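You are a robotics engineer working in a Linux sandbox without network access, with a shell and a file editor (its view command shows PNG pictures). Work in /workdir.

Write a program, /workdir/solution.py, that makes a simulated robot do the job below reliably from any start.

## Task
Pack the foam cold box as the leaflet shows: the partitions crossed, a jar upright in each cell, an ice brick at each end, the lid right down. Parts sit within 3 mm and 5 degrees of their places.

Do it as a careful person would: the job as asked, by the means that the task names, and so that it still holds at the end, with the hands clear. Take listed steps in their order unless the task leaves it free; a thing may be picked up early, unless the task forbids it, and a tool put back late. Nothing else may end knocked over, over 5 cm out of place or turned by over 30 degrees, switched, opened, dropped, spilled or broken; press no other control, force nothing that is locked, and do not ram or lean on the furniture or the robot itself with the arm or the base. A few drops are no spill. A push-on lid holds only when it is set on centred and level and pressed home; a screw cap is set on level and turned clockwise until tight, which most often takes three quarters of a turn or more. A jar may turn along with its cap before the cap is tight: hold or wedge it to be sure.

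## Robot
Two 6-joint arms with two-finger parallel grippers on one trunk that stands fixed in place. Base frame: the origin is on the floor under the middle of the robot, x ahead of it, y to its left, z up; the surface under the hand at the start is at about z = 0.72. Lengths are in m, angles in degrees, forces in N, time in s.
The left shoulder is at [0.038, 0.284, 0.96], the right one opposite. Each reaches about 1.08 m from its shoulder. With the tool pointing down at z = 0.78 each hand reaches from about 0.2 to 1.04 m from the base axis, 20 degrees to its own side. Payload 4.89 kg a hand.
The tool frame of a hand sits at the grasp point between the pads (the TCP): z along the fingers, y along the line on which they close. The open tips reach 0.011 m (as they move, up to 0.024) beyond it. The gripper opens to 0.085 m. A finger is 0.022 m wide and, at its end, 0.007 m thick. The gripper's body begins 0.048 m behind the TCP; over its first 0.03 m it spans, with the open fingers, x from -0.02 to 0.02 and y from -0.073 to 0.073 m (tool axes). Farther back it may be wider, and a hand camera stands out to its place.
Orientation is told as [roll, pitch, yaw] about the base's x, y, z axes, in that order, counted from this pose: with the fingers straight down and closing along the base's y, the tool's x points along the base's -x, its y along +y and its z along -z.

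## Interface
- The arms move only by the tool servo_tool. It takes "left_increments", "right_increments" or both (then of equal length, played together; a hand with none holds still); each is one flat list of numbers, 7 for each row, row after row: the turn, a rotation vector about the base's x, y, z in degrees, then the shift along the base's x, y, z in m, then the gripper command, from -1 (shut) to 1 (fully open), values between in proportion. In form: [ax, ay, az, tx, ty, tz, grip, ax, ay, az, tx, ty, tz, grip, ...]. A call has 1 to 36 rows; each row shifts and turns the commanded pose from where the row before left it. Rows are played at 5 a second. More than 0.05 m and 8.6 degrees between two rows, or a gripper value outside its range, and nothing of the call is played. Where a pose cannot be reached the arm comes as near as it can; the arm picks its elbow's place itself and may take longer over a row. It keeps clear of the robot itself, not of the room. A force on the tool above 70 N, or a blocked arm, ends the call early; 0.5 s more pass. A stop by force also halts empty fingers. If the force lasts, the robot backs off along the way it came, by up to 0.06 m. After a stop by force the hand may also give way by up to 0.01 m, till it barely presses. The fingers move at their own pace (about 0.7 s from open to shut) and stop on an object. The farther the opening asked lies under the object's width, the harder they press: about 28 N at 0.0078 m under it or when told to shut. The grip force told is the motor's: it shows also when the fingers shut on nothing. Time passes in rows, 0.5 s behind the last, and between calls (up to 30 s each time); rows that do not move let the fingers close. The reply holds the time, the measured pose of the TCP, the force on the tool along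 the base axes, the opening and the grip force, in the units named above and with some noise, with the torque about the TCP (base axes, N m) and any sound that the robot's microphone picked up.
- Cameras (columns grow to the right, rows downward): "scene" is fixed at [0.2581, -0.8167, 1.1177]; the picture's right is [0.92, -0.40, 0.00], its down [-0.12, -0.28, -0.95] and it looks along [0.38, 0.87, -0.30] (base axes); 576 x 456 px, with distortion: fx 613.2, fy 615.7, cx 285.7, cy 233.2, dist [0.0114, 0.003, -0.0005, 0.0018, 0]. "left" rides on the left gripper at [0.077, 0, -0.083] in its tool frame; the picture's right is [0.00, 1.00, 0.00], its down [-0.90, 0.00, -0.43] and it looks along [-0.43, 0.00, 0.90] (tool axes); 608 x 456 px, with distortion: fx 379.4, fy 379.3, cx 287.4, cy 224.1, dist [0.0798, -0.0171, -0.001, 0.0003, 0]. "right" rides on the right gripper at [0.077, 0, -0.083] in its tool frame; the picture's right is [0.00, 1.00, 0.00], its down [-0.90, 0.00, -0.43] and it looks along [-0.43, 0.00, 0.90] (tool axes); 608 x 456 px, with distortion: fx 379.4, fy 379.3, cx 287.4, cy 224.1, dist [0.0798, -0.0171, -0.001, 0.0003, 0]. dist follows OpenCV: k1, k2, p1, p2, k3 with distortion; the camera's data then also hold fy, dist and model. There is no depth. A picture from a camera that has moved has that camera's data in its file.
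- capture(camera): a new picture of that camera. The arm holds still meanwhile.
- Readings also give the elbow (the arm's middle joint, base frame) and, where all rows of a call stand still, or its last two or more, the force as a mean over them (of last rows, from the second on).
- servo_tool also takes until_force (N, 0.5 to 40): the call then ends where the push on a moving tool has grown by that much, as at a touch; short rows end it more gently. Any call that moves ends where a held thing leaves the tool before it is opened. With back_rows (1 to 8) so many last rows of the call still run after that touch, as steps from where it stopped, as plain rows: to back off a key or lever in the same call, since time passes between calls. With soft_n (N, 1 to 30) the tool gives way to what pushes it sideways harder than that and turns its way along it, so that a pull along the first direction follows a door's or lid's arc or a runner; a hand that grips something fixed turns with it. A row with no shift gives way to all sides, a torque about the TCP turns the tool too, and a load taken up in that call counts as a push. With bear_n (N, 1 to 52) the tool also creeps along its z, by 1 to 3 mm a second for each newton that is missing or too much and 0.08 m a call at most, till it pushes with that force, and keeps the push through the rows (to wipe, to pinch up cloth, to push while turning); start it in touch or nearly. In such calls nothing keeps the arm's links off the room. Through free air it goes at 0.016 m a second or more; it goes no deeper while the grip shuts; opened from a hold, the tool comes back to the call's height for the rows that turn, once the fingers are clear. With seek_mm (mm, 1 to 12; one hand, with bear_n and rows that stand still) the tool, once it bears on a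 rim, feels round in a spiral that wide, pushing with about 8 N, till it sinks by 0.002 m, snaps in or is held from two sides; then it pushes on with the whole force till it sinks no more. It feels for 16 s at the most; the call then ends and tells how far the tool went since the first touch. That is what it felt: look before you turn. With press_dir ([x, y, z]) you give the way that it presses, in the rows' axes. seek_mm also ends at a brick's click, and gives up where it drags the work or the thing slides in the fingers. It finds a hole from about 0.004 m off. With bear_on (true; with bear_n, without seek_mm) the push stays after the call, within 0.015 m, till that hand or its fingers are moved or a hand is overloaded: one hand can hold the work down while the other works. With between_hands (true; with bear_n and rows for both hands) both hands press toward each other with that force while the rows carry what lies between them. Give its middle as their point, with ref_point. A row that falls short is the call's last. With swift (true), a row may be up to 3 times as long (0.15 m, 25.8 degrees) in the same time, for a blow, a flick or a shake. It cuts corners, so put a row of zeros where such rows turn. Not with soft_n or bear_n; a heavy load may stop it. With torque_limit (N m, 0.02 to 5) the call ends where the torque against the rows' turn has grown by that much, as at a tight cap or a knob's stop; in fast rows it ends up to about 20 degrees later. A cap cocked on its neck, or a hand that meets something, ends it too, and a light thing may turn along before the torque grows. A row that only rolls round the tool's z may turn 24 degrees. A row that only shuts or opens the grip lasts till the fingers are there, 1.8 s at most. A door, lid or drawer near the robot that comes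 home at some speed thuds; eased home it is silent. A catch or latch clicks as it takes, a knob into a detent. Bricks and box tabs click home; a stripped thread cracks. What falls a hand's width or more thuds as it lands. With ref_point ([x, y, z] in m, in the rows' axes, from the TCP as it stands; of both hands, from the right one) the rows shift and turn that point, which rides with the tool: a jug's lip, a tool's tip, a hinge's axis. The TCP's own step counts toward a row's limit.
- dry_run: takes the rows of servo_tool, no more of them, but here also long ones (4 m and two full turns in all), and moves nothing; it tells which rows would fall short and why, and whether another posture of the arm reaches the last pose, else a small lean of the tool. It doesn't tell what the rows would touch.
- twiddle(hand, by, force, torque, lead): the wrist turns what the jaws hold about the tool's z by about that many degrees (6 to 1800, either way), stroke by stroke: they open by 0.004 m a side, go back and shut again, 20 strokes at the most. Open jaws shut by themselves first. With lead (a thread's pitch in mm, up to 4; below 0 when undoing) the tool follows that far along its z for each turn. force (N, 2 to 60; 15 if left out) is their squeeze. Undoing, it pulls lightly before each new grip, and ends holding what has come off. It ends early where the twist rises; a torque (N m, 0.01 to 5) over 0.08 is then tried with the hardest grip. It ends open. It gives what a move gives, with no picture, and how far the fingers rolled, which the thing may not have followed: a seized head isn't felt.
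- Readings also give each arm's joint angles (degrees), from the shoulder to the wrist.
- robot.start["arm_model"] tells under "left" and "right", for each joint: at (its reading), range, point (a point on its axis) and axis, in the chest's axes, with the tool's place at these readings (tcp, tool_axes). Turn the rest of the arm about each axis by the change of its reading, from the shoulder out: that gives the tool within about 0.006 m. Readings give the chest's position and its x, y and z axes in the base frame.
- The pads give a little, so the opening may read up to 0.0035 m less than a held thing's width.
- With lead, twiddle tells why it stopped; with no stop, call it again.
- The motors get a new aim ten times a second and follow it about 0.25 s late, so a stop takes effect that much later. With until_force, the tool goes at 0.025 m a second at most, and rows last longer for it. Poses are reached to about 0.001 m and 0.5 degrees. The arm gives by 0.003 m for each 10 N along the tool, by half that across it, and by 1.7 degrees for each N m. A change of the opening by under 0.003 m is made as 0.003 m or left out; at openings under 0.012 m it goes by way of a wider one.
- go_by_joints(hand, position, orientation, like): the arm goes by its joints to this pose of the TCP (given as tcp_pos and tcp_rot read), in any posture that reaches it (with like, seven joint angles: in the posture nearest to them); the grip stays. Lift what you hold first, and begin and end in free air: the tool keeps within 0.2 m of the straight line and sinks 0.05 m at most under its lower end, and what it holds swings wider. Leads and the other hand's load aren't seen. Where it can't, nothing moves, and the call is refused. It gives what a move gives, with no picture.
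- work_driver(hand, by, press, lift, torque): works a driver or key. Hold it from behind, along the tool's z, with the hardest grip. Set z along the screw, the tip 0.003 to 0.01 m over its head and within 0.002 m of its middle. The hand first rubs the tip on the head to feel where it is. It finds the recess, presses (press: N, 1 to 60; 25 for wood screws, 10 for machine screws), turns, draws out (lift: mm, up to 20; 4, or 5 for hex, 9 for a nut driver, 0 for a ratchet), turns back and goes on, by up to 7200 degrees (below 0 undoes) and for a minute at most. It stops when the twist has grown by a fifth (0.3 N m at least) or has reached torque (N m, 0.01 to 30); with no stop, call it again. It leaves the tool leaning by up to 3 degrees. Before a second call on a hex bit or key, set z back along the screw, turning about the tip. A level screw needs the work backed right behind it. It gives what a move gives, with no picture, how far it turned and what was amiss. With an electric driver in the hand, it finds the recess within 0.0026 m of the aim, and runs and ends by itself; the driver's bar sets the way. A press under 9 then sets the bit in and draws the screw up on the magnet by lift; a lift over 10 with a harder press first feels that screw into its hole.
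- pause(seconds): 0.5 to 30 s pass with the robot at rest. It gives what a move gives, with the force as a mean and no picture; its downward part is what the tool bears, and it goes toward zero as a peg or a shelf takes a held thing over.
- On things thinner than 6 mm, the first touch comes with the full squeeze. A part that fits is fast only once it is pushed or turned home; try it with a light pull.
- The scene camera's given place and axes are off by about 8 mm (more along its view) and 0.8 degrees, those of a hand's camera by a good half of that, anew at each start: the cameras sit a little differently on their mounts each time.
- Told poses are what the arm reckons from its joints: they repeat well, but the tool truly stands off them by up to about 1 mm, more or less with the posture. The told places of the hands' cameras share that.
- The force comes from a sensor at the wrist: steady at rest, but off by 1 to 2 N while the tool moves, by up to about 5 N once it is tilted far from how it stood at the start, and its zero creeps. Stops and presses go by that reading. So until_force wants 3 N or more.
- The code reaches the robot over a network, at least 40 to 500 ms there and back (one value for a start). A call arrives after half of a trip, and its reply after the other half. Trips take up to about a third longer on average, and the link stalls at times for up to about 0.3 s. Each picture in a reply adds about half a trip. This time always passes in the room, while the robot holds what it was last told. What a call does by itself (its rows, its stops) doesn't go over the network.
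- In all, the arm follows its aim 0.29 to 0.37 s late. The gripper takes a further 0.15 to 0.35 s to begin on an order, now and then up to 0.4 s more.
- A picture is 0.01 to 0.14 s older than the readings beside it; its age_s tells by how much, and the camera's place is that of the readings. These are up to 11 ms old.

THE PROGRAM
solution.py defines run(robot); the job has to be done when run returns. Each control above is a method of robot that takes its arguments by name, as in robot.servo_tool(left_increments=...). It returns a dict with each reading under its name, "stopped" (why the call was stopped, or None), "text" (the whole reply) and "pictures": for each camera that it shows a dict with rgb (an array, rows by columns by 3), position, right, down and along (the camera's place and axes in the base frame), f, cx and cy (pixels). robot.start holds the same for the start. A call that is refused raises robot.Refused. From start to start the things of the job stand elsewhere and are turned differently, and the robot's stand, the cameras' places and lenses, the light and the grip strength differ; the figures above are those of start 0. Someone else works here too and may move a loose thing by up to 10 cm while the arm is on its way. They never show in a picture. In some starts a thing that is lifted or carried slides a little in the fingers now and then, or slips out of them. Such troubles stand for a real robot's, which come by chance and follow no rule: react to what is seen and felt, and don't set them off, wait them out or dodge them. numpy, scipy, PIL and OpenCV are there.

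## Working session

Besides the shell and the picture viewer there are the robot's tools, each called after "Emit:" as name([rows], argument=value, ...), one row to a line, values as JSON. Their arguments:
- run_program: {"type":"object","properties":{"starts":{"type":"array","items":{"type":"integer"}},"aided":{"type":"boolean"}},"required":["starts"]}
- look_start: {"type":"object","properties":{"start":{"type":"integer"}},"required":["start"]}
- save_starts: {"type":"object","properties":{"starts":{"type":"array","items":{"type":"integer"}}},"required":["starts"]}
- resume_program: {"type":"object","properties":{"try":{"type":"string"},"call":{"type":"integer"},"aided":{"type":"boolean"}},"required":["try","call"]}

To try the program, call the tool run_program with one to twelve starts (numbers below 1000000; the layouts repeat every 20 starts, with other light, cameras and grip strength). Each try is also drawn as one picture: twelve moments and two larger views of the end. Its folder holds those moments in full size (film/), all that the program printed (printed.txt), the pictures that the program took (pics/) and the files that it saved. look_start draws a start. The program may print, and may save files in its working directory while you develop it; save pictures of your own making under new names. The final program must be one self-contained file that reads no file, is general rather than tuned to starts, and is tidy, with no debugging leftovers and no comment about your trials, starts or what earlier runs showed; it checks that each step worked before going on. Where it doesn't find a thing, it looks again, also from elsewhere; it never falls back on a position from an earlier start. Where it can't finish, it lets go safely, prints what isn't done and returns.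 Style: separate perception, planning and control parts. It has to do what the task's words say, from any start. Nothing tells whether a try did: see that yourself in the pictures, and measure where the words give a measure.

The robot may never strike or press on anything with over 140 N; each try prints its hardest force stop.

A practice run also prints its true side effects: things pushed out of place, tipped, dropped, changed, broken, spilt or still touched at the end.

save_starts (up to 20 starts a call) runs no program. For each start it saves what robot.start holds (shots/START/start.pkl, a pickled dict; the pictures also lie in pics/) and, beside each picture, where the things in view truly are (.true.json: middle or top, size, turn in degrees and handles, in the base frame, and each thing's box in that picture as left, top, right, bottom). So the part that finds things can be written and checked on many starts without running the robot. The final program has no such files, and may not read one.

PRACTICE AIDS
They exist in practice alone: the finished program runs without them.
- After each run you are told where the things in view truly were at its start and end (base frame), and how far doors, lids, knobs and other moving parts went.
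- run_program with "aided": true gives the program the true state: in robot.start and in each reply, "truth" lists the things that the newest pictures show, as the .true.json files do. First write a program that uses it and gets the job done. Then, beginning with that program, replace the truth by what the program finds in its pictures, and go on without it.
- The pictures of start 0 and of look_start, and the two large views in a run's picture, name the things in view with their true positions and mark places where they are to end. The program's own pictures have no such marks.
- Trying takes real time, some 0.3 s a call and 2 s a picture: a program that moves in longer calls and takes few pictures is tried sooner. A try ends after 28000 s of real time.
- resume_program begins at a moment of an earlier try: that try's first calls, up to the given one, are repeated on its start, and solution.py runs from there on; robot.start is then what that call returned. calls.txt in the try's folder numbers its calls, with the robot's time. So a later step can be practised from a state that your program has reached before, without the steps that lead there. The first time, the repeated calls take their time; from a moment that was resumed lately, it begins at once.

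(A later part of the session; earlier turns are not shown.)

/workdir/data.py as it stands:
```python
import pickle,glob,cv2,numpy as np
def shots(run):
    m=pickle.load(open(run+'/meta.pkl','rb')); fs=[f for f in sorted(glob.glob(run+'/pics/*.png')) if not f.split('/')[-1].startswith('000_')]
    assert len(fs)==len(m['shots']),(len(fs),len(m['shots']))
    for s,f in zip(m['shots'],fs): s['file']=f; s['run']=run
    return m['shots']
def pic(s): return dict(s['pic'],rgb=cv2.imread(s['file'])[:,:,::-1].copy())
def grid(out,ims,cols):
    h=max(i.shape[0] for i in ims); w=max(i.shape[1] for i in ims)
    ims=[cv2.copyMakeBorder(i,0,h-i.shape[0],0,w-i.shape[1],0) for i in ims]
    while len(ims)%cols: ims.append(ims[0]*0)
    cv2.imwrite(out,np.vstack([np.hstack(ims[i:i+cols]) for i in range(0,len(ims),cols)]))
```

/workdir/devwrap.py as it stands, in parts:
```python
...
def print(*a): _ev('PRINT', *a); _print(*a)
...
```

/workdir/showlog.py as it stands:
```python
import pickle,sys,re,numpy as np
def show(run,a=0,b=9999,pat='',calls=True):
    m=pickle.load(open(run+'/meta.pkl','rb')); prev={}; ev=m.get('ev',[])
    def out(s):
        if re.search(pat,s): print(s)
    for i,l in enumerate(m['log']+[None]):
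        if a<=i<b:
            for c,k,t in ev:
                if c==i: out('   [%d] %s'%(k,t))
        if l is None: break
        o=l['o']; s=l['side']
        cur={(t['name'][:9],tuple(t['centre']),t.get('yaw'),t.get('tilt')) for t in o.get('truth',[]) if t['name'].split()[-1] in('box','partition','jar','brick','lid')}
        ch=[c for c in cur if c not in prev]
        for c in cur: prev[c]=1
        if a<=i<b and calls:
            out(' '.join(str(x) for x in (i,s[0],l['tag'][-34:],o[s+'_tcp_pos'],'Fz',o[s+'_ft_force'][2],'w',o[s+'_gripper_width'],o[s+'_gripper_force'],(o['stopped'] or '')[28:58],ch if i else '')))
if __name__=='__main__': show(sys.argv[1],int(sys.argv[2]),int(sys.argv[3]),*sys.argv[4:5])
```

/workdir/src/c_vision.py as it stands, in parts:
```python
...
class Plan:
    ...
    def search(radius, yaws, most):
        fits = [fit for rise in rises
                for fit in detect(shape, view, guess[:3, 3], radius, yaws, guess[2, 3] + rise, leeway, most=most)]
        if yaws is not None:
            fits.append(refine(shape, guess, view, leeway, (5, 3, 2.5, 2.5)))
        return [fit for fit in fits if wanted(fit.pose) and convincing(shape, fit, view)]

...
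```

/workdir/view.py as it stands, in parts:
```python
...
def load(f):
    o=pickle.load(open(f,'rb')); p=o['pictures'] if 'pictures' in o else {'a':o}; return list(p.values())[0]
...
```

Emit:
run_program(starts=[30,31,32,33,34,35,36,37,38,39,40,41], aided=true)

```text
start 30: the program ran to its end; ended at 449 s after 236 calls; force stops 0; side effects: none; picture: runs/011_start30/film.png
truly, at the start (base frame, m): foam cold box middle [0.682, -0.05, 0.755], turned -99.0 degrees; short partition middle [0.579, 0.307, 0.754], turned -90.0 degrees; long partition middle [0.631, 0.307, 0.754], turned -90.0 degrees; crab roe jar middle [0.678, -0.256, 0.76], turned -88.0 degrees; crab roe jar middle [0.681, -0.34, 0.76], turned -88.0 degrees; crab roe jar middle [0.597, -0.259, 0.76], turned -88.0 degrees; crab roe jar middle [0.599, -0.343, 0.76], turned -88.0 degrees; blue ice brick middle [0.788, -0.255, 0.759], turned -88.0 degrees; blue ice brick middle [0.791, -0.335, 0.759], turned -88.0 degrees; foam lid middle [0.757, 0.308, 0.759], turned -90.0 degrees; new waybill label middle [0.645, -0.615, 0.795], turned -90.0 degrees; red tape gun middle [0.704, -0.486, 0.749], turned 2.0 degrees; label feeder middle [0.671, -0.615, 0.757], turned -90.0 degrees; jar tray middle [0.705, -0.297, 0.727], turned -88.0 degrees; partition rack middle [0.699, 0.308, 0.732], turned -90.0 degrees
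truly, at the end (base frame, m): foam cold box middle [0.683, -0.05, 0.755], turned -98.0 degrees; short partition middle [0.683, -0.051, 0.759], turned 172.0 degrees; long partition middle [0.683, -0.051, 0.759], turned -98.0 degrees; crab roe jar middle [0.658, -0.012, 0.77], turned -97.0 degrees; crab roe jar middle [0.648, -0.079, 0.77], turned -98.0 degrees; crab roe jar middle [0.719, -0.02, 0.77], turned -97.0 degrees; crab roe jar middle [0.708, -0.089, 0.77], turned -98.0 degrees; blue ice brick middle [0.696, 0.053, 0.803], turned -98.0 degrees; blue ice brick middle [0.791, -0.335, 0.759], turned -88.0 degrees; foam lid middle [0.757, 0.308, 0.759], turned -90.0 degrees; new waybill label middle [0.645, -0.615, 0.795], turned -90.0 degrees; red tape gun middle [0.704, -0.486, 0.749], turned 2.0 degrees; label feeder middle [0.671, -0.615, 0.757], turned -90.0 degrees; partition rack middle [0.699, 0.308, 0.732], turned -90.0 degrees; jar tray middle [0.705, -0.297, 0.727], turned -88.0 degrees
Setback: the ice brick slipped out of the fingers.
Setback: the box does not stay in its place.
Setback: the box does not stay in its place.
Setback: the box does not stay in its place.
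Setback: the box does not stay in its place.
Setback: the box does not stay in its place.
Not in place: ice brick, ice brick, lid.

start 31: the program ran to its end; ended at 518 s after 265 calls; force stops 1, the hardest at 70 N; side effects: none; picture: runs/011_start31/film.png
truly, at the start (base frame, m): foam cold box middle [0.735, -0.045, 0.755], turned -87.0 degrees; short partition middle [0.57, 0.312, 0.754], turned -94.0 degrees; long partition middle [0.622, 0.308, 0.754], turned -94.0 degrees; crab roe jar middle [0.648, -0.247, 0.76], turned -87.0 degrees; crab roe jar middle [0.652, -0.331, 0.76], turned -87.0 degrees; crab roe jar middle [0.566, -0.251, 0.76], turned -87.0 degrees; crab roe jar middle [0.57, -0.335, 0.76], turned -87.0 degrees; blue ice brick middle [0.758, -0.244, 0.759], turned -87.0 degrees; blue ice brick middle [0.761, -0.324, 0.759], turned -87.0 degrees; foam lid middle [0.783, 0.288, 0.759], turned 89.0 degrees; jar tray middle [0.675, -0.288, 0.727], turned -87.0 degrees; partition rack middle [0.69, 0.302, 0.732], turned -94.0 degrees; red tape gun middle [0.703, -0.486, 0.749], turned 2.0 degrees; new waybill label middle [0.645, -0.615, 0.795], turned -90.0 degrees; label feeder middle [0.671, -0.615, 0.757], turned -90.0 degrees
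truly, at the end (base frame, m): foam cold box middle [0.737, -0.045, 0.755], turned -87.0 degrees; foam lid middle [0.737, -0.046, 0.812], turned 93.0 degrees; new waybill label middle [0.645, -0.615, 0.795], turned -90.0 degrees; red tape gun middle [0.703, -0.486, 0.749], turned 2.0 degrees; label feeder middle [0.671, -0.615, 0.757], turned -90.0 degrees; jar tray middle [0.675, -0.288, 0.727], turned -87.0 degrees; partition rack middle [0.69, 0.302, 0.732], turned -94.0 degrees
Done: the box is packed and the lid is right down.

start 32: the program ran to its end; ended at 520 s after 260 calls; force stops 0; side effects: none; picture: runs/011_start32/film.png
truly, at the start (base frame, m): foam cold box middle [0.691, -0.044, 0.755], turned -90.0 degrees; short partition middle [0.615, 0.297, 0.754], turned -88.0 degrees; long partition middle [0.667, 0.299, 0.754], turned -88.0 degrees; crab roe jar middle [0.693, -0.245, 0.76], turned -96.0 degrees; crab roe jar middle [0.685, -0.329, 0.76], turned -96.0 degrees; crab roe jar middle [0.612, -0.237, 0.76], turned -96.0 degrees; crab roe jar middle [0.603, -0.321, 0.76], turned -96.0 degrees; blue ice brick middle [0.802, -0.259, 0.759], turned -96.0 degrees; blue ice brick middle [0.794, -0.338, 0.759], turned -96.0 degrees; foam lid middle [0.793, 0.304, 0.759], turned -88.0 degrees; new waybill label middle [0.645, -0.615, 0.795], turned -90.0 degrees; red tape gun middle [0.703, -0.486, 0.749], turned 2.0 degrees; label feeder middle [0.671, -0.615, 0.757], turned -90.0 degrees; jar tray middle [0.714, -0.29, 0.727], turned -96.0 degrees; partition rack middle [0.735, 0.302, 0.732], turned -88.0 degrees
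truly, at the end (base frame, m): foam cold box middle [0.692, -0.044, 0.755], turned -90.0 degrees; foam lid middle [0.692, -0.044, 0.812], turned -90.0 degrees; new waybill label middle [0.645, -0.615, 0.795], turned -90.0 degrees; red tape gun middle [0.703, -0.486, 0.749], turned 2.0 degrees; label feeder middle [0.671, -0.615, 0.757], turned -90.0 degrees; jar tray middle [0.714, -0.29, 0.727], turned -96.0 degrees; partition rack middle [0.736, 0.302, 0.732], turned -88.0 degrees
Done: the box is packed and the lid is right down.

start 33: the program ran to its end; ended at 532 s after 294 calls; force stops 0; side effects: none; picture: runs/011_start33/film.png
truly, at the start (base frame, m): foam cold box middle [0.706, 0.009, 0.755], turned -83.0 degrees; short partition middle [0.649, 0.348, 0.754], turned -88.0 degrees; long partition middle [0.701, 0.35, 0.754], turned -88.0 degrees; crab roe jar middle [0.739, -0.209, 0.76], turned -84.0 degrees; crab roe jar middle [0.748, -0.293, 0.76], turned -84.0 degrees; crab roe jar middle [0.658, -0.217, 0.76], turned -84.0 degrees; crab roe jar middle [0.666, -0.301, 0.76], turned -84.0 degrees; blue ice brick middle [0.849, -0.2, 0.759], turned -84.0 degrees; blue ice brick middle [0.857, -0.28, 0.759], turned -84.0 degrees; foam lid middle [0.827, 0.355, 0.759], turned -88.0 degrees; jar tray middle [0.768, -0.248, 0.727], turned -84.0 degrees; red tape gun middle [0.753, -0.436, 0.749], turned 2.0 degrees; new waybill label middle [0.695, -0.565, 0.795], turned -90.0 degrees; partition rack middle [0.769, 0.353, 0.732], turned -88.0 degrees; label feeder middle [0.721, -0.565, 0.757], turned -90.0 degrees
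truly, at the end (base frame, m): foam cold box middle [0.707, 0.008, 0.755], turned -83.0 degrees; foam lid middle [0.708, 0.009, 0.812], turned -83.0 degrees; new waybill label middle [0.695, -0.565, 0.795], turned -90.0 degrees; label feeder middle [0.721, -0.565, 0.757], turned -90.0 degrees; red tape gun middle [0.753, -0.436, 0.749], turned 2.0 degrees
Setback: the jar slipped out of the fingers.
Setback: the ice brick slipped out of the fingers.
Done: the box is packed and the lid is right down.

start 34: the program ran to its end; ended at 603 s after 271 calls; force stops 0; side effects: none; picture: runs/011_start34/film.png
truly, at the start (base frame, m): foam cold box middle [0.662, -0.053, 0.755], turned -90.0 degrees; short partition middle [0.563, 0.3, 0.754], turned -95.0 degrees; long partition middle [0.615, 0.295, 0.754], turned -95.0 degrees; crab roe jar middle [0.682, -0.249, 0.76], turned -93.0 degrees; crab roe jar middle [0.677, -0.333, 0.76], turned -93.0 degrees; crab roe jar middle [0.6, -0.244, 0.76], turned -93.0 degrees; crab roe jar middle [0.596, -0.328, 0.76], turned -93.0 degrees; blue ice brick middle [0.792, -0.257, 0.759], turned -93.0 degrees; blue ice brick middle [0.787, -0.337, 0.759], turned -93.0 degrees; foam lid middle [0.74, 0.284, 0.759], turned -95.0 degrees; partition rack middle [0.682, 0.289, 0.732], turned -95.0 degrees; new waybill label middle [0.645, -0.615, 0.795], turned -90.0 degrees; red tape gun middle [0.704, -0.486, 0.749], turned 2.0 degrees; jar tray middle [0.705, -0.292, 0.727], turned -93.0 degrees; label feeder middle [0.671, -0.615, 0.757], turned -90.0 degrees
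truly, at the end (base frame, m): foam cold box middle [0.661, -0.052, 0.755], turned -90.0 degrees; short partition middle [0.662, -0.052, 0.759], turned -180.0 degrees; long partition middle [0.661, -0.052, 0.759], turned -90.0 degrees; crab roe jar middle [0.634, -0.079, 0.77], turned 159.0 degrees; crab roe jar middle [0.63, -0.018, 0.77], turned -93.0 degrees; crab roe jar middle [0.692, -0.086, 0.77], turned -93.0 degrees; crab roe jar middle [0.692, -0.018, 0.77], turned -95.0 degrees; blue ice brick middle [0.792, -0.257, 0.759], turned -93.0 degrees; blue ice brick middle [0.787, -0.337, 0.759], turned -93.0 degrees; foam lid middle [0.739, 0.284, 0.759], turned -95.0 degrees; new waybill label middle [0.645, -0.615, 0.795], turned -90.0 degrees; red tape gun middle [0.704, -0.486, 0.749], turned 2.0 degrees; label feeder middle [0.671, -0.615, 0.757], turned -90.0 degrees; partition rack middle [0.682, 0.289, 0.732], turned -95.0 degrees; jar tray middle [0.705, -0.292, 0.727], turned -93.0 degrees
Setback: the jar slipped out of the fingers.
Setback: no jar is to be seen within reach.
Setback: no jar is to be seen within reach.
Not in place: jar, ice brick, ice brick, lid.

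start 35: the program ran to its end; ended at 203 s after 62 calls; force stops 0; side effects: none; picture: runs/011_start35/film.png
truly, at the start (base frame, m): foam cold box middle [0.709, -0.042, 0.755], turned -86.0 degrees; short partition middle [0.572, 0.285, 0.754], turned -92.0 degrees; long partition middle [0.624, 0.284, 0.754], turned -92.0 degrees; crab roe jar middle [0.69, -0.254, 0.76], turned -90.0 degrees; crab roe jar middle [0.69, -0.338, 0.76], turned -90.0 degrees; crab roe jar middle [0.608, -0.254, 0.76], turned -90.0 degrees; crab roe jar middle [0.608, -0.338, 0.76], turned -90.0 degrees; blue ice brick middle [0.8, -0.256, 0.759], turned -90.0 degrees; blue ice brick middle [0.8, -0.336, 0.759], turned -90.0 degrees; foam lid middle [0.75, 0.28, 0.759], turned -92.0 degrees; new waybill label middle [0.645, -0.615, 0.795], turned -90.0 degrees; partition rack middle [0.692, 0.282, 0.732], turned -92.0 degrees; label feeder middle [0.671, -0.615, 0.757], turned -90.0 degrees; red tape gun middle [0.704, -0.486, 0.749], turned 2.0 degrees; jar tray middle [0.715, -0.296, 0.727], turned -90.0 degrees
truly, at the end (base frame, m): foam cold box middle [0.709, -0.042, 0.755], turned -86.0 degrees; short partition middle [0.572, 0.285, 0.754], turned -92.0 degrees; long partition middle [0.624, 0.284, 0.754], turned -92.0 degrees; crab roe jar middle [0.69, -0.254, 0.76], turned -90.0 degrees; crab roe jar middle [0.69, -0.338, 0.76], turned -90.0 degrees; crab roe jar middle [0.608, -0.254, 0.76], turned -90.0 degrees; crab roe jar middle [0.608, -0.338, 0.76], turned -90.0 degrees; blue ice brick middle [0.8, -0.256, 0.759], turned -90.0 degrees; blue ice brick middle [0.8, -0.336, 0.759], turned -90.0 degrees; foam lid middle [0.75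, 0.28, 0.759], turned -92.0 degrees; new waybill label middle [0.645, -0.615, 0.795], turned -90.0 degrees; red tape gun middle [0.704, -0.486, 0.749], turned 2.0 degrees; label feeder middle [0.671, -0.615, 0.757], turned -90.0 degrees; partition rack middle [0.692, 0.282, 0.732], turned -92.0 degrees; jar tray middle [0.715, -0.296, 0.727], turned -90.0 degrees
Setback: the box is not to be seen.
Setback: the box is not to be seen.
Not in place: short partition, long partition, jar, jar, jar, jar, ice brick, ice brick, lid.

start 36: the program ran to its end; ended at 591 s after 287 calls; force stops 0; side effects: none; picture: runs/011_start36/film.png
truly, at the start (base frame, m): foam cold box middle [0.718, -0.042, 0.755], turned -90.0 degrees; short partition middle [0.567, 0.307, 0.754], turned -98.0 degrees; long partition middle [0.619, 0.3, 0.754], turned -98.0 degrees; crab roe jar middle [0.665, -0.26, 0.76], turned -93.0 degrees; crab roe jar middle [0.66, -0.344, 0.76], turned -93.0 degrees; crab roe jar middle [0.583, -0.256, 0.76], turned -93.0 degrees; crab roe jar middle [0.578, -0.34, 0.76], turned -93.0 degrees; blue ice brick middle [0.774, -0.268, 0.759], turned -93.0 degrees; blue ice brick middle [0.77, -0.348, 0.759], turned -93.0 degrees; foam lid middle [0.741, 0.315, 0.759], turned -89.0 degrees; jar tray middle [0.687, -0.304, 0.727], turned -93.0 degrees; partition rack middle [0.686, 0.29, 0.732], turned -98.0 degrees; red tape gun middle [0.704, -0.486, 0.749], turned 2.0 degrees; new waybill label middle [0.645, -0.615, 0.795], turned -90.0 degrees; label feeder middle [0.671, -0.615, 0.757], turned -90.0 degrees
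truly, at the end (base frame, m): foam cold box middle [0.718, -0.043, 0.755], turned -90.0 degrees; foam lid middle [0.719, -0.043, 0.812], turned -90.0 degrees; new waybill label middle [0.645, -0.615, 0.795], turned -90.0 degrees; red tape gun middle [0.704, -0.486, 0.749], turned 2.0 degrees; label feeder middle [0.671, -0.615, 0.757], turned -90.0 degrees; partition rack middle [0.686, 0.29, 0.732], turned -98.0 degrees; jar tray middle [0.687, -0.304, 0.727], turned -93.0 degrees
Setback: the right camera's views of the box disagree.
Setback: the right camera's views of the box disagree.
Setback: the right camera's views of the box disagree.
Done: the box is packed and the lid is right down.

start 37: the program ran to its end; ended at 494 s after 276 calls; force stops 0; side effects: none; picture: runs/011_start37/film.png
truly, at the start (base frame, m): foam cold box middle [0.7, -0.04, 0.755], turned -90.0 degrees; short partition middle [0.584, 0.302, 0.754], turned -97.0 degrees; long partition middle [0.636, 0.296, 0.754], turned -97.0 degrees; crab roe jar middle [0.658, -0.246, 0.76], turned -96.0 degrees; crab roe jar middle [0.649, -0.329, 0.76], turned -96.0 degrees; crab roe jar middle [0.577, -0.237, 0.76], turned -96.0 degrees; crab roe jar middle [0.568, -0.321, 0.76], turned -96.0 degrees; blue ice brick middle [0.767, -0.26, 0.759], turned -96.0 degrees; blue ice brick middle [0.759, -0.339, 0.759], turned -96.0 degrees; foam lid middle [0.796, 0.313, 0.759], turned -10.0 degrees; new waybill label middle [0.645, -0.615, 0.795], turned -90.0 degrees; red tape gun middle [0.704, -0.486, 0.749], turned 2.0 degrees; jar tray middle [0.679, -0.29, 0.727], turned -96.0 degrees; label feeder middle [0.671, -0.615, 0.757], turned -90.0 degrees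; partition rack middle [0.703, 0.287, 0.732], turned -97.0 degrees
truly, at the end (base frame, m): foam cold box middle [0.699, -0.04, 0.755], turned -90.0 degrees; foam lid middle [0.699, -0.041, 0.812], turned -90.0 degrees; new waybill label middle [0.645, -0.615, 0.795], turned -90.0 degrees; red tape gun middle [0.704, -0.486, 0.749], turned 2.0 degrees; label feeder middle [0.671, -0.615, 0.757], turned -90.0 degrees; jar tray middle [0.679, -0.29, 0.727], turned -96.0 degrees; partition rack middle [0.703, 0.287, 0.732], turned -97.0 degrees
Done: the box is packed and the lid is right down.

start 38: the program ran to its end; ended at 729 s after 331 calls; force stops 0; side effects: none; picture: runs/011_start38/film.png
truly, at the start (base frame, m): foam cold box middle [0.738, 0.055, 0.755], turned -109.0 degrees; short partition middle [0.615, 0.394, 0.754], turned -92.0 degrees; long partition middle [0.667, 0.392, 0.754], turned -92.0 degrees; crab roe jar middle [0.709, -0.163, 0.76], turned -93.0 degrees; crab roe jar middle [0.705, -0.247, 0.76], turned -93.0 degrees; crab roe jar middle [0.627, -0.159, 0.76], turned -93.0 degrees; crab roe jar middle [0.623, -0.243, 0.76], turned -93.0 degrees; blue ice brick middle [0.819, -0.171, 0.759], turned -93.0 degrees; blue ice brick middle [0.814, -0.251, 0.759], turned -93.0 degrees; foam lid middle [0.793, 0.387, 0.759], turned -92.0 degrees; new waybill label middle [0.695, -0.515, 0.795], turned -90.0 degrees; red tape gun middle [0.753, -0.386, 0.749], turned 2.0 degrees; label feeder middle [0.721, -0.515, 0.757], turned -90.0 degrees; jar tray middle [0.732, -0.207, 0.727], turned -93.0 degrees; partition rack middle [0.735, 0.389, 0.732], turned -92.0 degrees
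truly, at the end (base frame, m): foam cold box middle [0.739, 0.055, 0.755], turned -109.0 degrees; short partition middle [0.739, 0.055, 0.759], turned 161.0 degrees; long partition middle [0.739, 0.054, 0.759], turned -109.0 degrees; crab roe jar middle [0.699, 0.032, 0.77], turned -112.0 degrees; crab roe jar middle [0.721, 0.098, 0.77], turned -112.0 degrees; crab roe jar middle [0.757, 0.012, 0.77], turned -112.0 degrees; crab roe jar middle [0.78, 0.078, 0.77], turned -112.0 degrees; blue ice brick middle [0.768, 0.141, 0.769], turned -109.0 degrees; blue ice brick middle [0.822, -0.259, 0.743], turned -42.0 degrees; foam lid middle [0.793, 0.387, 0.759], turned -92.0 degrees; new waybill label middle [0.695, -0.515, 0.795], turned -90.0 degrees; label feeder middle [0.721, -0.515, 0.757], turned -90.0 degrees; partition rack middle [0.735, 0.389, 0.732], turned -92.0 degrees; red tape gun middle [0.753, -0.386, 0.749], turned 2.0 degrees
Setback: the ice brick slipped out of the fingers.
Setback: no ice brick is to be seen within reach.
Setback: no ice brick is to be seen within reach.
Not in place: ice brick, lid.

start 39: the program ran to its end; ended at 631 s after 296 calls; force stops 0; side effects: none; picture: runs/011_start39/film.png
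truly, at the start (base frame, m): foam cold box middle [0.686, -0.044, 0.755], turned -111.0 degrees; short partition middle [0.582, 0.309, 0.754], turned -99.0 degrees; long partition middle [0.633, 0.301, 0.754], turned -99.0 degrees; crab roe jar middle [0.674, -0.261, 0.76], turned -93.0 degrees; crab roe jar middle [0.67, -0.344, 0.76], turned -93.0 degrees; crab roe jar middle [0.592, -0.256, 0.76], turned -93.0 degrees; crab roe jar middle [0.588, -0.34, 0.76], turned -93.0 degrees; blue ice brick middle [0.784, -0.269, 0.759], turned -93.0 degrees; blue ice brick middle [0.78, -0.348, 0.759], turned -93.0 degrees; foam lid middle [0.758, 0.282, 0.759], turned -99.0 degrees; new waybill label middle [0.645, -0.615, 0.795], turned -90.0 degrees; red tape gun middle [0.703, -0.486, 0.749], turned 2.0 degrees; label feeder middle [0.671, -0.615, 0.757], turned -90.0 degrees; jar tray middle [0.697, -0.304, 0.727], turned -93.0 degrees; partition rack middle [0.7, 0.291, 0.732], turned -99.0 degrees
truly, at the end (base frame, m): foam cold box middle [0.686, -0.044, 0.755], turned -111.0 degrees; foam lid middle [0.686, -0.044, 0.812], turned -111.0 degrees; new waybill label middle [0.645, -0.615, 0.795], turned -90.0 degrees; red tape gun middle [0.703, -0.486, 0.749], turned 2.0 degrees; label feeder middle [0.671, -0.615, 0.757], turned -90.0 degrees; jar tray middle [0.697, -0.304, 0.727], turned -93.0 degrees; partition rack middle [0.701, 0.291, 0.732], turned -99.0 degrees
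Setback: the lid slipped out of the fingers.
Done: the box is packed and the lid is right down.

start 40: the program ran to its end; ended at 478 s after 270 calls; force stops 0; side effects: none; picture: runs/011_start40/film.png
truly, at the start (base frame, m): foam cold box middle [0.659, -0.045, 0.755], turned -90.0 degrees; short partition middle [0.528, 0.301, 0.754], turned -93.0 degrees; long partition middle [0.58, 0.298, 0.754], turned -93.0 degrees; crab roe jar middle [0.607, -0.247, 0.76], turned -85.0 degrees; crab roe jar middle [0.614, -0.331, 0.76], turned -85.0 degrees; crab roe jar middle [0.525, -0.254, 0.76], turned -85.0 degrees; crab roe jar middle [0.532, -0.338, 0.76], turned -85.0 degrees; blue ice brick middle [0.717, -0.24, 0.759], turned -85.0 degrees; blue ice brick middle [0.723, -0.32, 0.759], turned -85.0 degrees; foam lid middle [0.706, 0.29, 0.759], turned -93.0 degrees; red tape gun middle [0.654, -0.486, 0.749], turned 2.0 degrees; new waybill label middle [0.595, -0.615, 0.795], turned -90.0 degrees; jar tray middle [0.635, -0.287, 0.727], turned -85.0 degrees; label feeder middle [0.621, -0.615, 0.757], turned -90.0 degrees; partition rack middle [0.648, 0.293, 0.732], turned -93.0 degrees; cold box leaflet middle [0.932, -0.067, 0.853], turned -91.0 degrees
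truly, at the end (base frame, m): foam cold box middle [0.659, -0.045, 0.755], turned -90.0 degrees; foam lid middle [0.66, -0.045, 0.812], turned -90.0 degrees; new waybill label middle [0.595, -0.615, 0.795], turned -90.0 degrees; red tape gun middle [0.654, -0.486, 0.749], turned 2.0 degrees; label feeder middle [0.621, -0.615, 0.757], turned -90.0 degrees; jar tray middle [0.635, -0.287, 0.727], turned -85.0 degrees; partition rack middle [0.648, 0.293, 0.732], turned -93.0 degrees
Done: the box is packed and the lid is right down.

start 41: the program ran to its end; ended at 545 s after 262 calls; force stops 0; side effects: none; picture: runs/011_start41/film.png
truly, at the start (base frame, m): foam cold box middle [0.7, -0.04, 0.755], turned -90.0 degrees; short partition middle [0.586, 0.291, 0.754], turned -89.0 degrees; long partition middle [0.638, 0.292, 0.754], turned -89.0 degrees; crab roe jar middle [0.659, -0.249, 0.76], turned -96.0 degrees; crab roe jar middle [0.65, -0.332, 0.76], turned -96.0 degrees; crab roe jar middle [0.578, -0.24, 0.76], turned -96.0 degrees; crab roe jar middle [0.569, -0.323, 0.76], turned -96.0 degrees; blue ice brick middle [0.769, -0.263, 0.759], turned -96.0 degrees; blue ice brick middle [0.76, -0.342, 0.759], turned -96.0 degrees; foam lid middle [0.764, 0.295, 0.759], turned -89.0 degrees; jar tray middle [0.68, -0.293, 0.727], turned -96.0 degrees; red tape gun middle [0.703, -0.486, 0.749], turned 2.0 degrees; new waybill label middle [0.645, -0.615, 0.795], turned -90.0 degrees; label feeder middle [0.671, -0.615, 0.757], turned -90.0 degrees; partition rack middle [0.706, 0.294, 0.732], turned -89.0 degrees
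truly, at the end (base frame, m): foam cold box middle [0.7, -0.04, 0.755], turned -90.0 degrees; foam lid middle [0.7, -0.04, 0.812], turned -90.0 degrees; new waybill label middle [0.645, -0.615, 0.795], turned -90.0 degrees; red tape gun middle [0.703, -0.486, 0.749], turned 2.0 degrees; label feeder middle [0.671, -0.615, 0.757], turned -90.0 degrees; jar tray middle [0.68, -0.293, 0.727], turned -96.0 degrees; partition rack middle [0.706, 0.294, 0.732], turned -89.0 degrees
Done: the box is packed and the lid is right down.
```

```bash
cd /workdir && cat > summ.py <<'E'
import pickle,sys,glob,re,numpy as np
NOM={'short partition':[(0,0)],'long partition':[(0,0)],'crab roe jar':[(a*34.8,b*30.8) for a in(-1,1) for b in(-1,1)],'blue ice brick':[(90.5,0),(-90.5,0)]}
def final(m):
    for s in m['shots'][::-1]:
        T=s['truth'] or []; b=[t for t in T if t['name']=='foam cold box']
        if b and 'inspect' in s['name']: break
    else: return ''
    b=b[0]; a=np.radians(b['yaw']); out=[]
    for t in T:
        if t['name'] in NOM:
            d=(np.array(t['centre'])-b['centre'])*1000; u,v=d[0]*np.cos(a)+d[1]*np.sin(a),-d[0]*np.sin(a)+d[1]*np.cos(a)
            if abs(u)<130 and abs(v)<85:
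                e=min(np.hypot(u-x,v-y) for x,y in NOM[t['name']]); z=d[2]-{'s':4,'l':4,'c':15,'b':14}[t['name'][0]]
                out.append('%s%.1f'%(t['name'][0],e)+('/z%.0f'%z if abs(z)>.5 else '')+('/t%d'%t['tilt'] if t['tilt']>1 else ''))
    return ' '.join(out)
for r in sorted(glob.glob('runs/%s_*'%sys.argv[1])):
    m=pickle.load(open(r+'/meta.pkl','rb'))
    ev=[t for _,_,t in m['ev']]
    print(r[5:],final(m),'| reseats',sum(l['tag'].startswith('reseat/shut_on/set') for l in m['log']),'clings',sum(t=='clings True' for t in ev),[t[6:] for t in ev if t.startswith('press')])
    if len(sys.argv)>2:
        for c,k,t in m['ev']:
            if t.startswith(('PRINT Set','CRASH')): print('    ',c,k,t[6:])
E
python3 summ.py 011 v
```

```text
011_start30 s1.0 l1.0 c1.0 c1.2 c0.7 c0.7 b13.4/z34/t71 | reseats 0 clings 0 []
     128 60 Setback: the ice brick slipped out of the fingers.
     132 63 Setback: the box does not stay in its place.
     135 66 Setback: the box does not stay in its place.
     138 69 Setback: the box does not stay in its place.
     141 72 Setback: the box does not stay in its place.
     148 79 Setback: the box does not stay in its place.
011_start31 s1.0 l1.0 c1.0 c0.4 c1.1 c1.2 b1.8 b0.5 | reseats 0 clings 0 ['25 0.842']
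011_start32 s0.0 l1.4 c1.1 c1.8 c1.4 c1.2 b1.1 b1.1 | reseats 0 clings 0 ['25 0.8425']
011_start33 s0.0 l0.0 c0.3 c0.4 c1.0 c0.8 b1.0 b2.1 | reseats 0 clings 0 ['8 0.7851', '25 0.8426']
     81 37 Setback: the jar slipped out of the fingers.
     141 63 Setback: the ice brick slipped out of the fingers.
011_start34 s1.0 l0.0/t2 c8.7/t180 c0.8 c0.8 c0.8 | reseats 0 clings 0 []
     113 52 Setback: the jar slipped out of the fingers.
     145 70 Setback: no jar is to be seen within reach.
     176 87 Setback: no jar is to be seen within reach.
011_start35  | reseats 0 clings 0 []
     14 12 Setback: the box is not to be seen.
     32 28 Setback: the box is not to be seen.
011_start36 s1.0 l0.0 c0.3 c0.8 c1.4 c0.3 b1.1 b1.1 | reseats 0 clings 0 ['25 0.8435']
     7 5 Setback: the right camera's views of the box disagree.
     12 10 Setback: the right camera's views of the box disagree.
     18 15 Setback: the right camera's views of the box disagree.
011_start37 s0.0 l1.0 c0.3 c0.3 c1.2 c1.2 b1.1 b1.1 | reseats 1 clings 0 ['25 0.8425']
011_start38 s0.0 l1.0 c0.5 c0.2 c0.2 c0.6 b0.6 | reseats 0 clings 0 []
     133 65 Setback: the ice brick slipped out of the fingers.
     182 89 Setback: no ice brick is to be seen within reach.
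     213 106 Setback: no ice brick is to be seen within reach.
011_start39 s0.0 l1.0 c1.3 c1.8 c0.9 c2.3 b0.7 b1.6 | reseats 1 clings 0 ['25 0.8427']
     172 76 Setback: the lid slipped out of the fingers.
011_start40 s0.0 l0.0 c1.4 c0.8 c0.3 c1.2 b1.8 b1.1 | reseats 0 clings 0 ['8 0.7852', '25 0.8428']
011_start41 s0.0 l1.0 c2.0 c1.4 c1.4 c1.2 b1.1 b1.1 | reseats 0 clings 0 ['25 0.8423']
```

```bash
cd /workdir && cat > slides.py <<'E'
import pickle,sys,glob,numpy as np
from scipy.spatial.transform import Rotation as Rot
K=('short partition','long partition','crab roe jar','blue ice brick','foam lid')
for r in sorted(glob.glob('runs/%s_*'%sys.argv[1])):
    m=pickle.load(open(r+'/meta.pkl','rb')); L=m['log']; out=[]
    for i,l in enumerate(L):
        if 'grasp/shut_on/set' in l['tag'] and l['w']<0.03 and l['w']!=0.016:
            s=l['side']; p=np.array(l['o'][s+'_tcp_pos']); c=[t for t in l['o']['truth'] if t['name'] in K]
            if not c: continue
            t=min(c,key=lambda t:np.linalg.norm(p-t['centre'])); d0=p[2]-t['centre'][2]; seq=[]; last=0; t0=l['o']['t']
            for k in L[i+1:]:
                if k['side']!=s: continue
                if k['w']!=l['w']: break
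                p=np.array(k['o'][s+'_tcp_pos']); c=[u for u in k['o']['truth'] if u['name']==t['name']]
                if not c: continue
                u=min(c,key=lambda t:np.linalg.norm(p-t['centre'])); d=(p[2]-u['centre'][2]-d0)*1000
                if abs(d-last)>1.6 or u['tilt']>4:
                    seq.append('%s+%.0fs z%.3f:%.0f/t%d'%(k['tag'].split('/')[-3],k['o']['t']-t0,p[2],d,u['tilt'])); last=d
                    if d>30: break
            if seq: out.append('%s@%d %s'%(t['name'].split()[-1 if t['name'][0] in 'cbf' else 0],i,' '.join(seq[:4])))
    print(r[5:],' | '.join(out))
E
python3 slides.py 011
```

```text
011_start30 brick@121 rise+2s z0.899:6/t0 set_down+9s z0.870:14/t14 set_down+10s z0.875:14/t14 check_load+12s z0.875:14/t14
011_start31 
011_start32 
011_start33 short@22 rise+2s z0.875:8/t0 | jar@78 rise+1s z0.899:99/t0 | brick@138 rise+1s z0.899:102/t0 | lid@182 rise+2s z0.895:6/t1 close_box+16s z0.864:4/t0
011_start34 jar@109 insert+4s z0.900:90/t180
011_start35 
011_start36 
011_start37 
011_start38 brick@130 rise+2s z0.898:117/t89
011_start39 brick@133 set_down+13s z0.814:4/t0 | lid@167 close_box+5s z0.893:95/t0
011_start40 long@38 insert+5s z0.874:7/t6 insert+7s z0.871:7/t6 insert+10s z0.815:7/t6 rise+12s z0.874:6/t6
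011_start41 
```

```bash
cd /workdir && cat > calls.py <<'E'
import pickle,sys,re,numpy as np
def show(r,a,b,name):
    m=pickle.load(open('runs/'+r+'/meta.pkl','rb'))
    for i in range(a,b):
        for c,k,t in m['ev']:
            if c==i and not t.startswith(('packed','consensus')): print('     [%d] %s'%(k,t[:140]))
        l=m['log'][i]; o=l['o']; s=l['side']; p=np.array(o[s+'_tcp_pos'])
        c=[t for t in o['truth'] if name in t['name'] and 'tray' not in t['name'] and 'rack' not in t['name']]
        u=min(c,key=lambda t:np.linalg.norm(p-t['centre'])) if c else None
        snd=[x[:60] for x in o['text'].split('\n') if re.search('ound:|click|thud|heard',x)]
        print(i,s[0],o['t'],'/'.join(l['tag'].split('/')[-4:-1]),p.tolist(),o[s+'_ft_force'][2],o[s+'_gripper_width'],o[s+'_gripper_force'],re.sub(r'\(.*hand\)|stopped in ','',o['stopped'] or '')[:32],u and (u['centre'],u['yaw'],u['tilt']),*snd)
if __name__=='__main__': show(sys.argv[1],int(sys.argv[2]),int(sys.argv[3]),sys.argv[4])
E
python3 calls.py 011_start30 121 129 brick; echo; python3 calls.py 011_start33 78 81 jar;  python3 calls.py 011_start33 138 141 brick; echo; python3 calls.py 011_start34 109 113 jar; echo; python3 calls.py 011_start38 130 133 brick; echo; python3 calls.py 011_start39 167 172 lid; echo; python3 calls.py 011_start40 38 48 long
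```

```text
121 r 351.2 shut_on/set_opening/rest [0.7881, -0.256, 0.7985] 0.4 0.026 32.7  ([0.788, -0.255, 0.76], -89.0, 0)
122 r 353.0 take/rise/move [0.7876, -0.2562, 0.899] -2.0 0.026 32.9  ([0.788, -0.256, 0.855], -89.0, 0)
123 r 356.4 insert/move [0.6963, 0.0388, 0.8994] -2.0 0.026 32.6  ([0.696, 0.04, 0.855], -99.0, 0)
     [60] held ice brick v0.73 s0.76 w0.73 err [-1.1, -0.1, -0.3, 0.3] tilt 1.1
     [60] spot insert/track_box box v0.36 s0.76 w0.75 err [0.5, -1.6, -0.3, -0.8]
124 r 357.9 insert/move [0.6952, 0.039, 0.9007] -2.2 0.026 32.4  ([0.696, 0.04, 0.856], -99.0, 1)
125 r 360.4 insert/set_down/lower [0.696, 0.0391, 0.8697] -0.8 0.0213 33.0 row 9 : the force on the tool ch ([0.696, 0.035, 0.817], -99.0, 14)
126 r 361.6 insert/set_down/move [0.6948, 0.039, 0.8747] -2.4 0.0213 32.7  ([0.694, 0.035, 0.822], -99.0, 14)
127 r 363.2 move/check_load/rest [0.6947, 0.039, 0.8747] -2.5 0.0213 33.1  ([0.694, 0.035, 0.822], -99.0, 14)
     [60] PRINT Setback: the ice brick slipped out of the fingers.
128 r 364.4 make_safe/rise/move [0.6947, 0.0392, 0.8796] -2.4 0.0213 33.0  ([0.694, 0.035, 0.827], -99.0, 14)

78 r 237.2 shut_on/set_opening/rest [0.6671, -0.3018, 0.7995] 3.7 0.0468 39.0  ([0.666, -0.302, 0.76], -84.0, 0)
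79 r 238.6 take/rise/move [0.6662, -0.3017, 0.8988] -0.6 0.0284 2.1 row 5 : the held thing left the  ([0.664, -0.296, 0.76], -81.0, 0)
80 r 240.1 move/check_load/rest [0.6662, -0.3017, 0.8988] -0.8 0.0 31.1  ([0.664, -0.296, 0.76], -81.0, 0)
138 r 377.4 shut_on/set_opening/rest [0.8488, -0.202, 0.798] 0.8 0.026 38.8  ([0.849, -0.202, 0.76], -84.0, 0)
139 r 378.8 take/rise/move [0.8485, -0.2018, 0.8989] 0.0 0.0 29.5 row 5 : the held thing left the  ([0.855, -0.201, 0.759], -85.0, 0)
140 r 380.4 move/check_load/rest [0.8485, -0.2019, 0.8981] 0.1 0.0 29.9  ([0.855, -0.201, 0.759], -85.0, 0)

109 r 294.4 shut_on/set_opening/rest [0.6832, -0.2495, 0.8001] -0.4 0.0468 24.0  ([0.682, -0.25, 0.76], -93.0, 0)
110 r 296.1 take/rise/move [0.6829, -0.2493, 0.9003] -2.6 0.0468 24.2  ([0.682, -0.25, 0.86], -93.0, 0)
111 r 297.9 insert/move [0.6335, -0.0916, 0.9003] -0.5 0.0219 1.8 row 7 : the held thing left the  ([0.634, -0.079, 0.77], 159.0, 180)
112 r 299.4 move/check_load/rest [0.6337, -0.0917, 0.9] -0.4 0.0 17.8  ([0.634, -0.079, 0.77], 159.0, 180)

130 r 367.2 shut_on/set_opening/rest [0.8152, -0.2513, 0.7984] 0.0 0.0261 30.2  ([0.814, -0.251, 0.76], -93.0, 0)
131 r 368.7 take/rise/move [0.8153, -0.2512, 0.8979] -0.7 0.0 23.9 row 5 : the held thing left the  ([0.822, -0.259, 0.743], -42.0, 89)
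132 r 370.3 move/check_load/rest [0.8153, -0.2512, 0.8977] -0.6 0.0 24.5  ([0.822, -0.259, 0.743], -42.0, 89)

167 l 537.4 shut_on/set_opening/rest [0.7588, 0.2823, 0.7987] 0.3 0.0244 2.8  ([0.759, 0.282, 0.759], -99.0, 0)
168 l 539.4 take/rise/move [0.759, 0.2822, 0.8934] -1.4 0.0241 1.4  ([0.759, 0.282, 0.854], -99.0, 0)
169 l 542.0 close_box/move [0.688, 0.2824, 0.8933] -0.5 0.0249 1.1 row 4 : the held thing left the  ([0.685, 0.283, 0.759], -99.0, 0)
170 l 543.5 close_box/move [0.687, 0.2824, 0.8931] -0.3 0.0229 0.1  ([0.685, 0.283, 0.759], -99.0, 0)
171 l 545.3 move/check_load/rest [0.687, 0.2824, 0.893] -0.2 0.0229 0.2  ([0.685, 0.283, 0.759], -99.0, 0)

38 l 132.0 shut_on/set_opening/rest [0.5791, 0.2788, 0.7787] 0.1 0.0028 33.1  ([0.58, 0.298, 0.754], -93.0, 0)
39 l 133.7 take/rise/move [0.5782, 0.2785, 0.8745] -1.1 0.0028 32.9  ([0.579, 0.297, 0.85], -93.0, 0)
40 l 137.4 insert/move [0.6595, -0.0634, 0.8744] -0.8 0.0028 32.9  ([0.659, -0.045, 0.843], -90.0, 6)
     [24] spot insert/track_box box v0.50 s0.94 w0.91 err [0.7, 0.5, 0.6, 0.1]
41 l 138.7 insert/move [0.6596, -0.0637, 0.8705] 0.1 0.0028 32.2  ([0.659, -0.045, 0.839], -90.0, 6)
42 l 142.2 insert/lower [0.6601, -0.0636, 0.8152] 0.5 0.0028 33.2 row 14 : the force on the tool c ([0.659, -0.045, 0.784], -90.0, 6)
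43 l 143.7 insert/rise/move [0.6596, -0.0636, 0.8737] -1.1 0.0028 32.9  ([0.659, -0.045, 0.843], -90.0, 6)
44 l 144.8 insert/move [0.6596, -0.0637, 0.8736] -1.0 0.0028 32.4  ([0.659, -0.045, 0.842], -90.0, 6)
     [25] spot insert/track_box box v0.50 s0.93 w0.91 err [0.7, 0.5, 0.4, 0.1]
45 l 146.1 insert/move [0.6597, -0.0635, 0.8695] -0.3 0.0028 32.6  ([0.659, -0.045, 0.838], -90.0, 6)
46 l 149.4 insert/lower [0.6597, -0.0636, 0.8151] 0.5 0.0028 33.1 row 13 : the force on the tool c ([0.659, -0.045, 0.784], -90.0, 6)
47 l 150.9 insert/rise/move [0.6596, -0.0635, 0.8733] -0.4 0.0028 32.5  ([0.659, -0.045, 0.842], -90.0, 6)
```

```bash
cd /workdir && python3 showlog.py runs/011_start35 0 14 '^   \[' | cut -c1-140; python3 showlog.py runs/011_start36 0 24 '^   \[' | cut -c1-140 | head -30; python3 - <<'E'
from data import *
A=shots('runs/011_start35'); B=shots('runs/011_start36')
grid('tmp/a.png',[cv2.imread(s['file']) for s in (A[0],A[1],B[1],B[2],B[3],B[4])],3)
E
```

```text
   [1] spot calibrate/find_box box None
   [3] spot calibrate/find_box box None
   [4] spot calibrate/find_box box None
   [6] spot calibrate/find_box box None
   [8] spot calibrate/find_box box None
   [10] spot calibrate/find_box box None
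   [1] spot calibrate/find_box box v1.00 s0.84 w0.75 err [3.5, 5.3, -5.3, -0.6]
   [1] calib 1 [ 0.   0.7 -5.6] [3.1, 2.9, 0.0, -0.6] rms 0.12
   [2] spot calibrate box v0.95 s0.82 w0.80 err [-1.5, 3.2, 0.7, -0.5]
   [2] calib 2 [ 2.  -1.6 -6.7] [0.5, -0.3, 0.0, -0.5] rms 0.15
   [3] spot calibrate box v0.99 s0.72 w0.66 err [0.2, 0.8, -0.4, -0.4]
   [3] calib 3 [ 1.1  4.3 -5.5] [0.5, -0.2, 0.0, -0.4] rms 1.19
   [4] spot calibrate box v0.95 s0.79 w0.76 err [-0.3, -0.8, -0.0, -0.4]
   [4] calib 4 [ 1.3  2.6 -6. ] [0.5, -0.3, 0.0, -0.4] rms 1.23
   [5] spot calibrate box v1.00 s0.85 w0.81 err [0.7, -0.1, 0.4, -0.4]
   [5] calib 5 [ 1.5 -0.4 -6.4] [0.5, -0.3, 0.0, -0.4] rms 1.51
   [5] PRINT Setback: the right camera's views of the box disagree.
   [6] spot calibrate/find_box box v1.00 s0.84 w0.76 err [3.4, 5.4, -5.2, -0.6]
   [6] calib 1 [-0.   0.7 -5.5] [2.8, 3.1, 0.0, -0.5] rms 0.13
   [7] spot calibrate box v0.96 s0.81 w0.78 err [-1.9, 3.2, 0.5, -0.6]
   [7] calib 2 [ 1.7 -1.8 -6.8] [0.4, -0.3, 0.0, -0.5] rms 0.10
   [8] spot calibrate box v1.00 s0.71 w0.64 err [-0.0, 0.8, -0.3, -0.4]
   [8] calib 3 [ 0.8  4.1 -5.5] [0.3, -0.2, 0.0, -0.4] rms 1.27
   [9] spot calibrate box v0.95 s0.78 w0.74 err [-0.6, -1.0, -0.1, -0.4]
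   [9] calib 4 [ 1.1  2.2 -6. ] [0.2, -0.3, 0.0, -0.4] rms 1.31
   [10] spot calibrate box v1.00 s0.84 w0.78 err [0.3, 0.1, 0.3, -0.3]
   [10] calib 5 [ 1.4 -0.6 -6.4] [0.3, -0.3, 0.0, -0.4] rms 1.55
   [10] PRINT Setback: the right camera's views of the box disagree.
   [11] spot calibrate/find_box box v1.00 s0.84 w0.77 err [3.3, 5.2, -5.3, -0.6]
   [11] calib 1 [ 0.   0.7 -5.6] [2.9, 2.9, 0.0, -0.5] rms 0.12
   [12] spot calibrate box v0.95 s0.82 w0.79 err [-1.7, 3.2, 0.6, -0.6]
   [12] calib 2 [ 1.9 -1.6 -6.7] [0.3, -0.3, 0.0, -0.5] rms 0.11
   [13] spot calibrate box v1.00 s0.75 w0.63 err [0.1, 1.0, -0.3, -0.3]
   [13] calib 3 [ 1.5  4.4 -5.5] [0.3, -0.3, 0.0, -0.4] rms 1.29
   [14] spot calibrate box v0.95 s0.79 w0.76 err [-0.4, -1.0, 0.5, -0.5]
   [14] calib 4 [ 1.5  2.7 -5.9] [0.4, -0.4, 0.0, -0.4] rms 1.31
```

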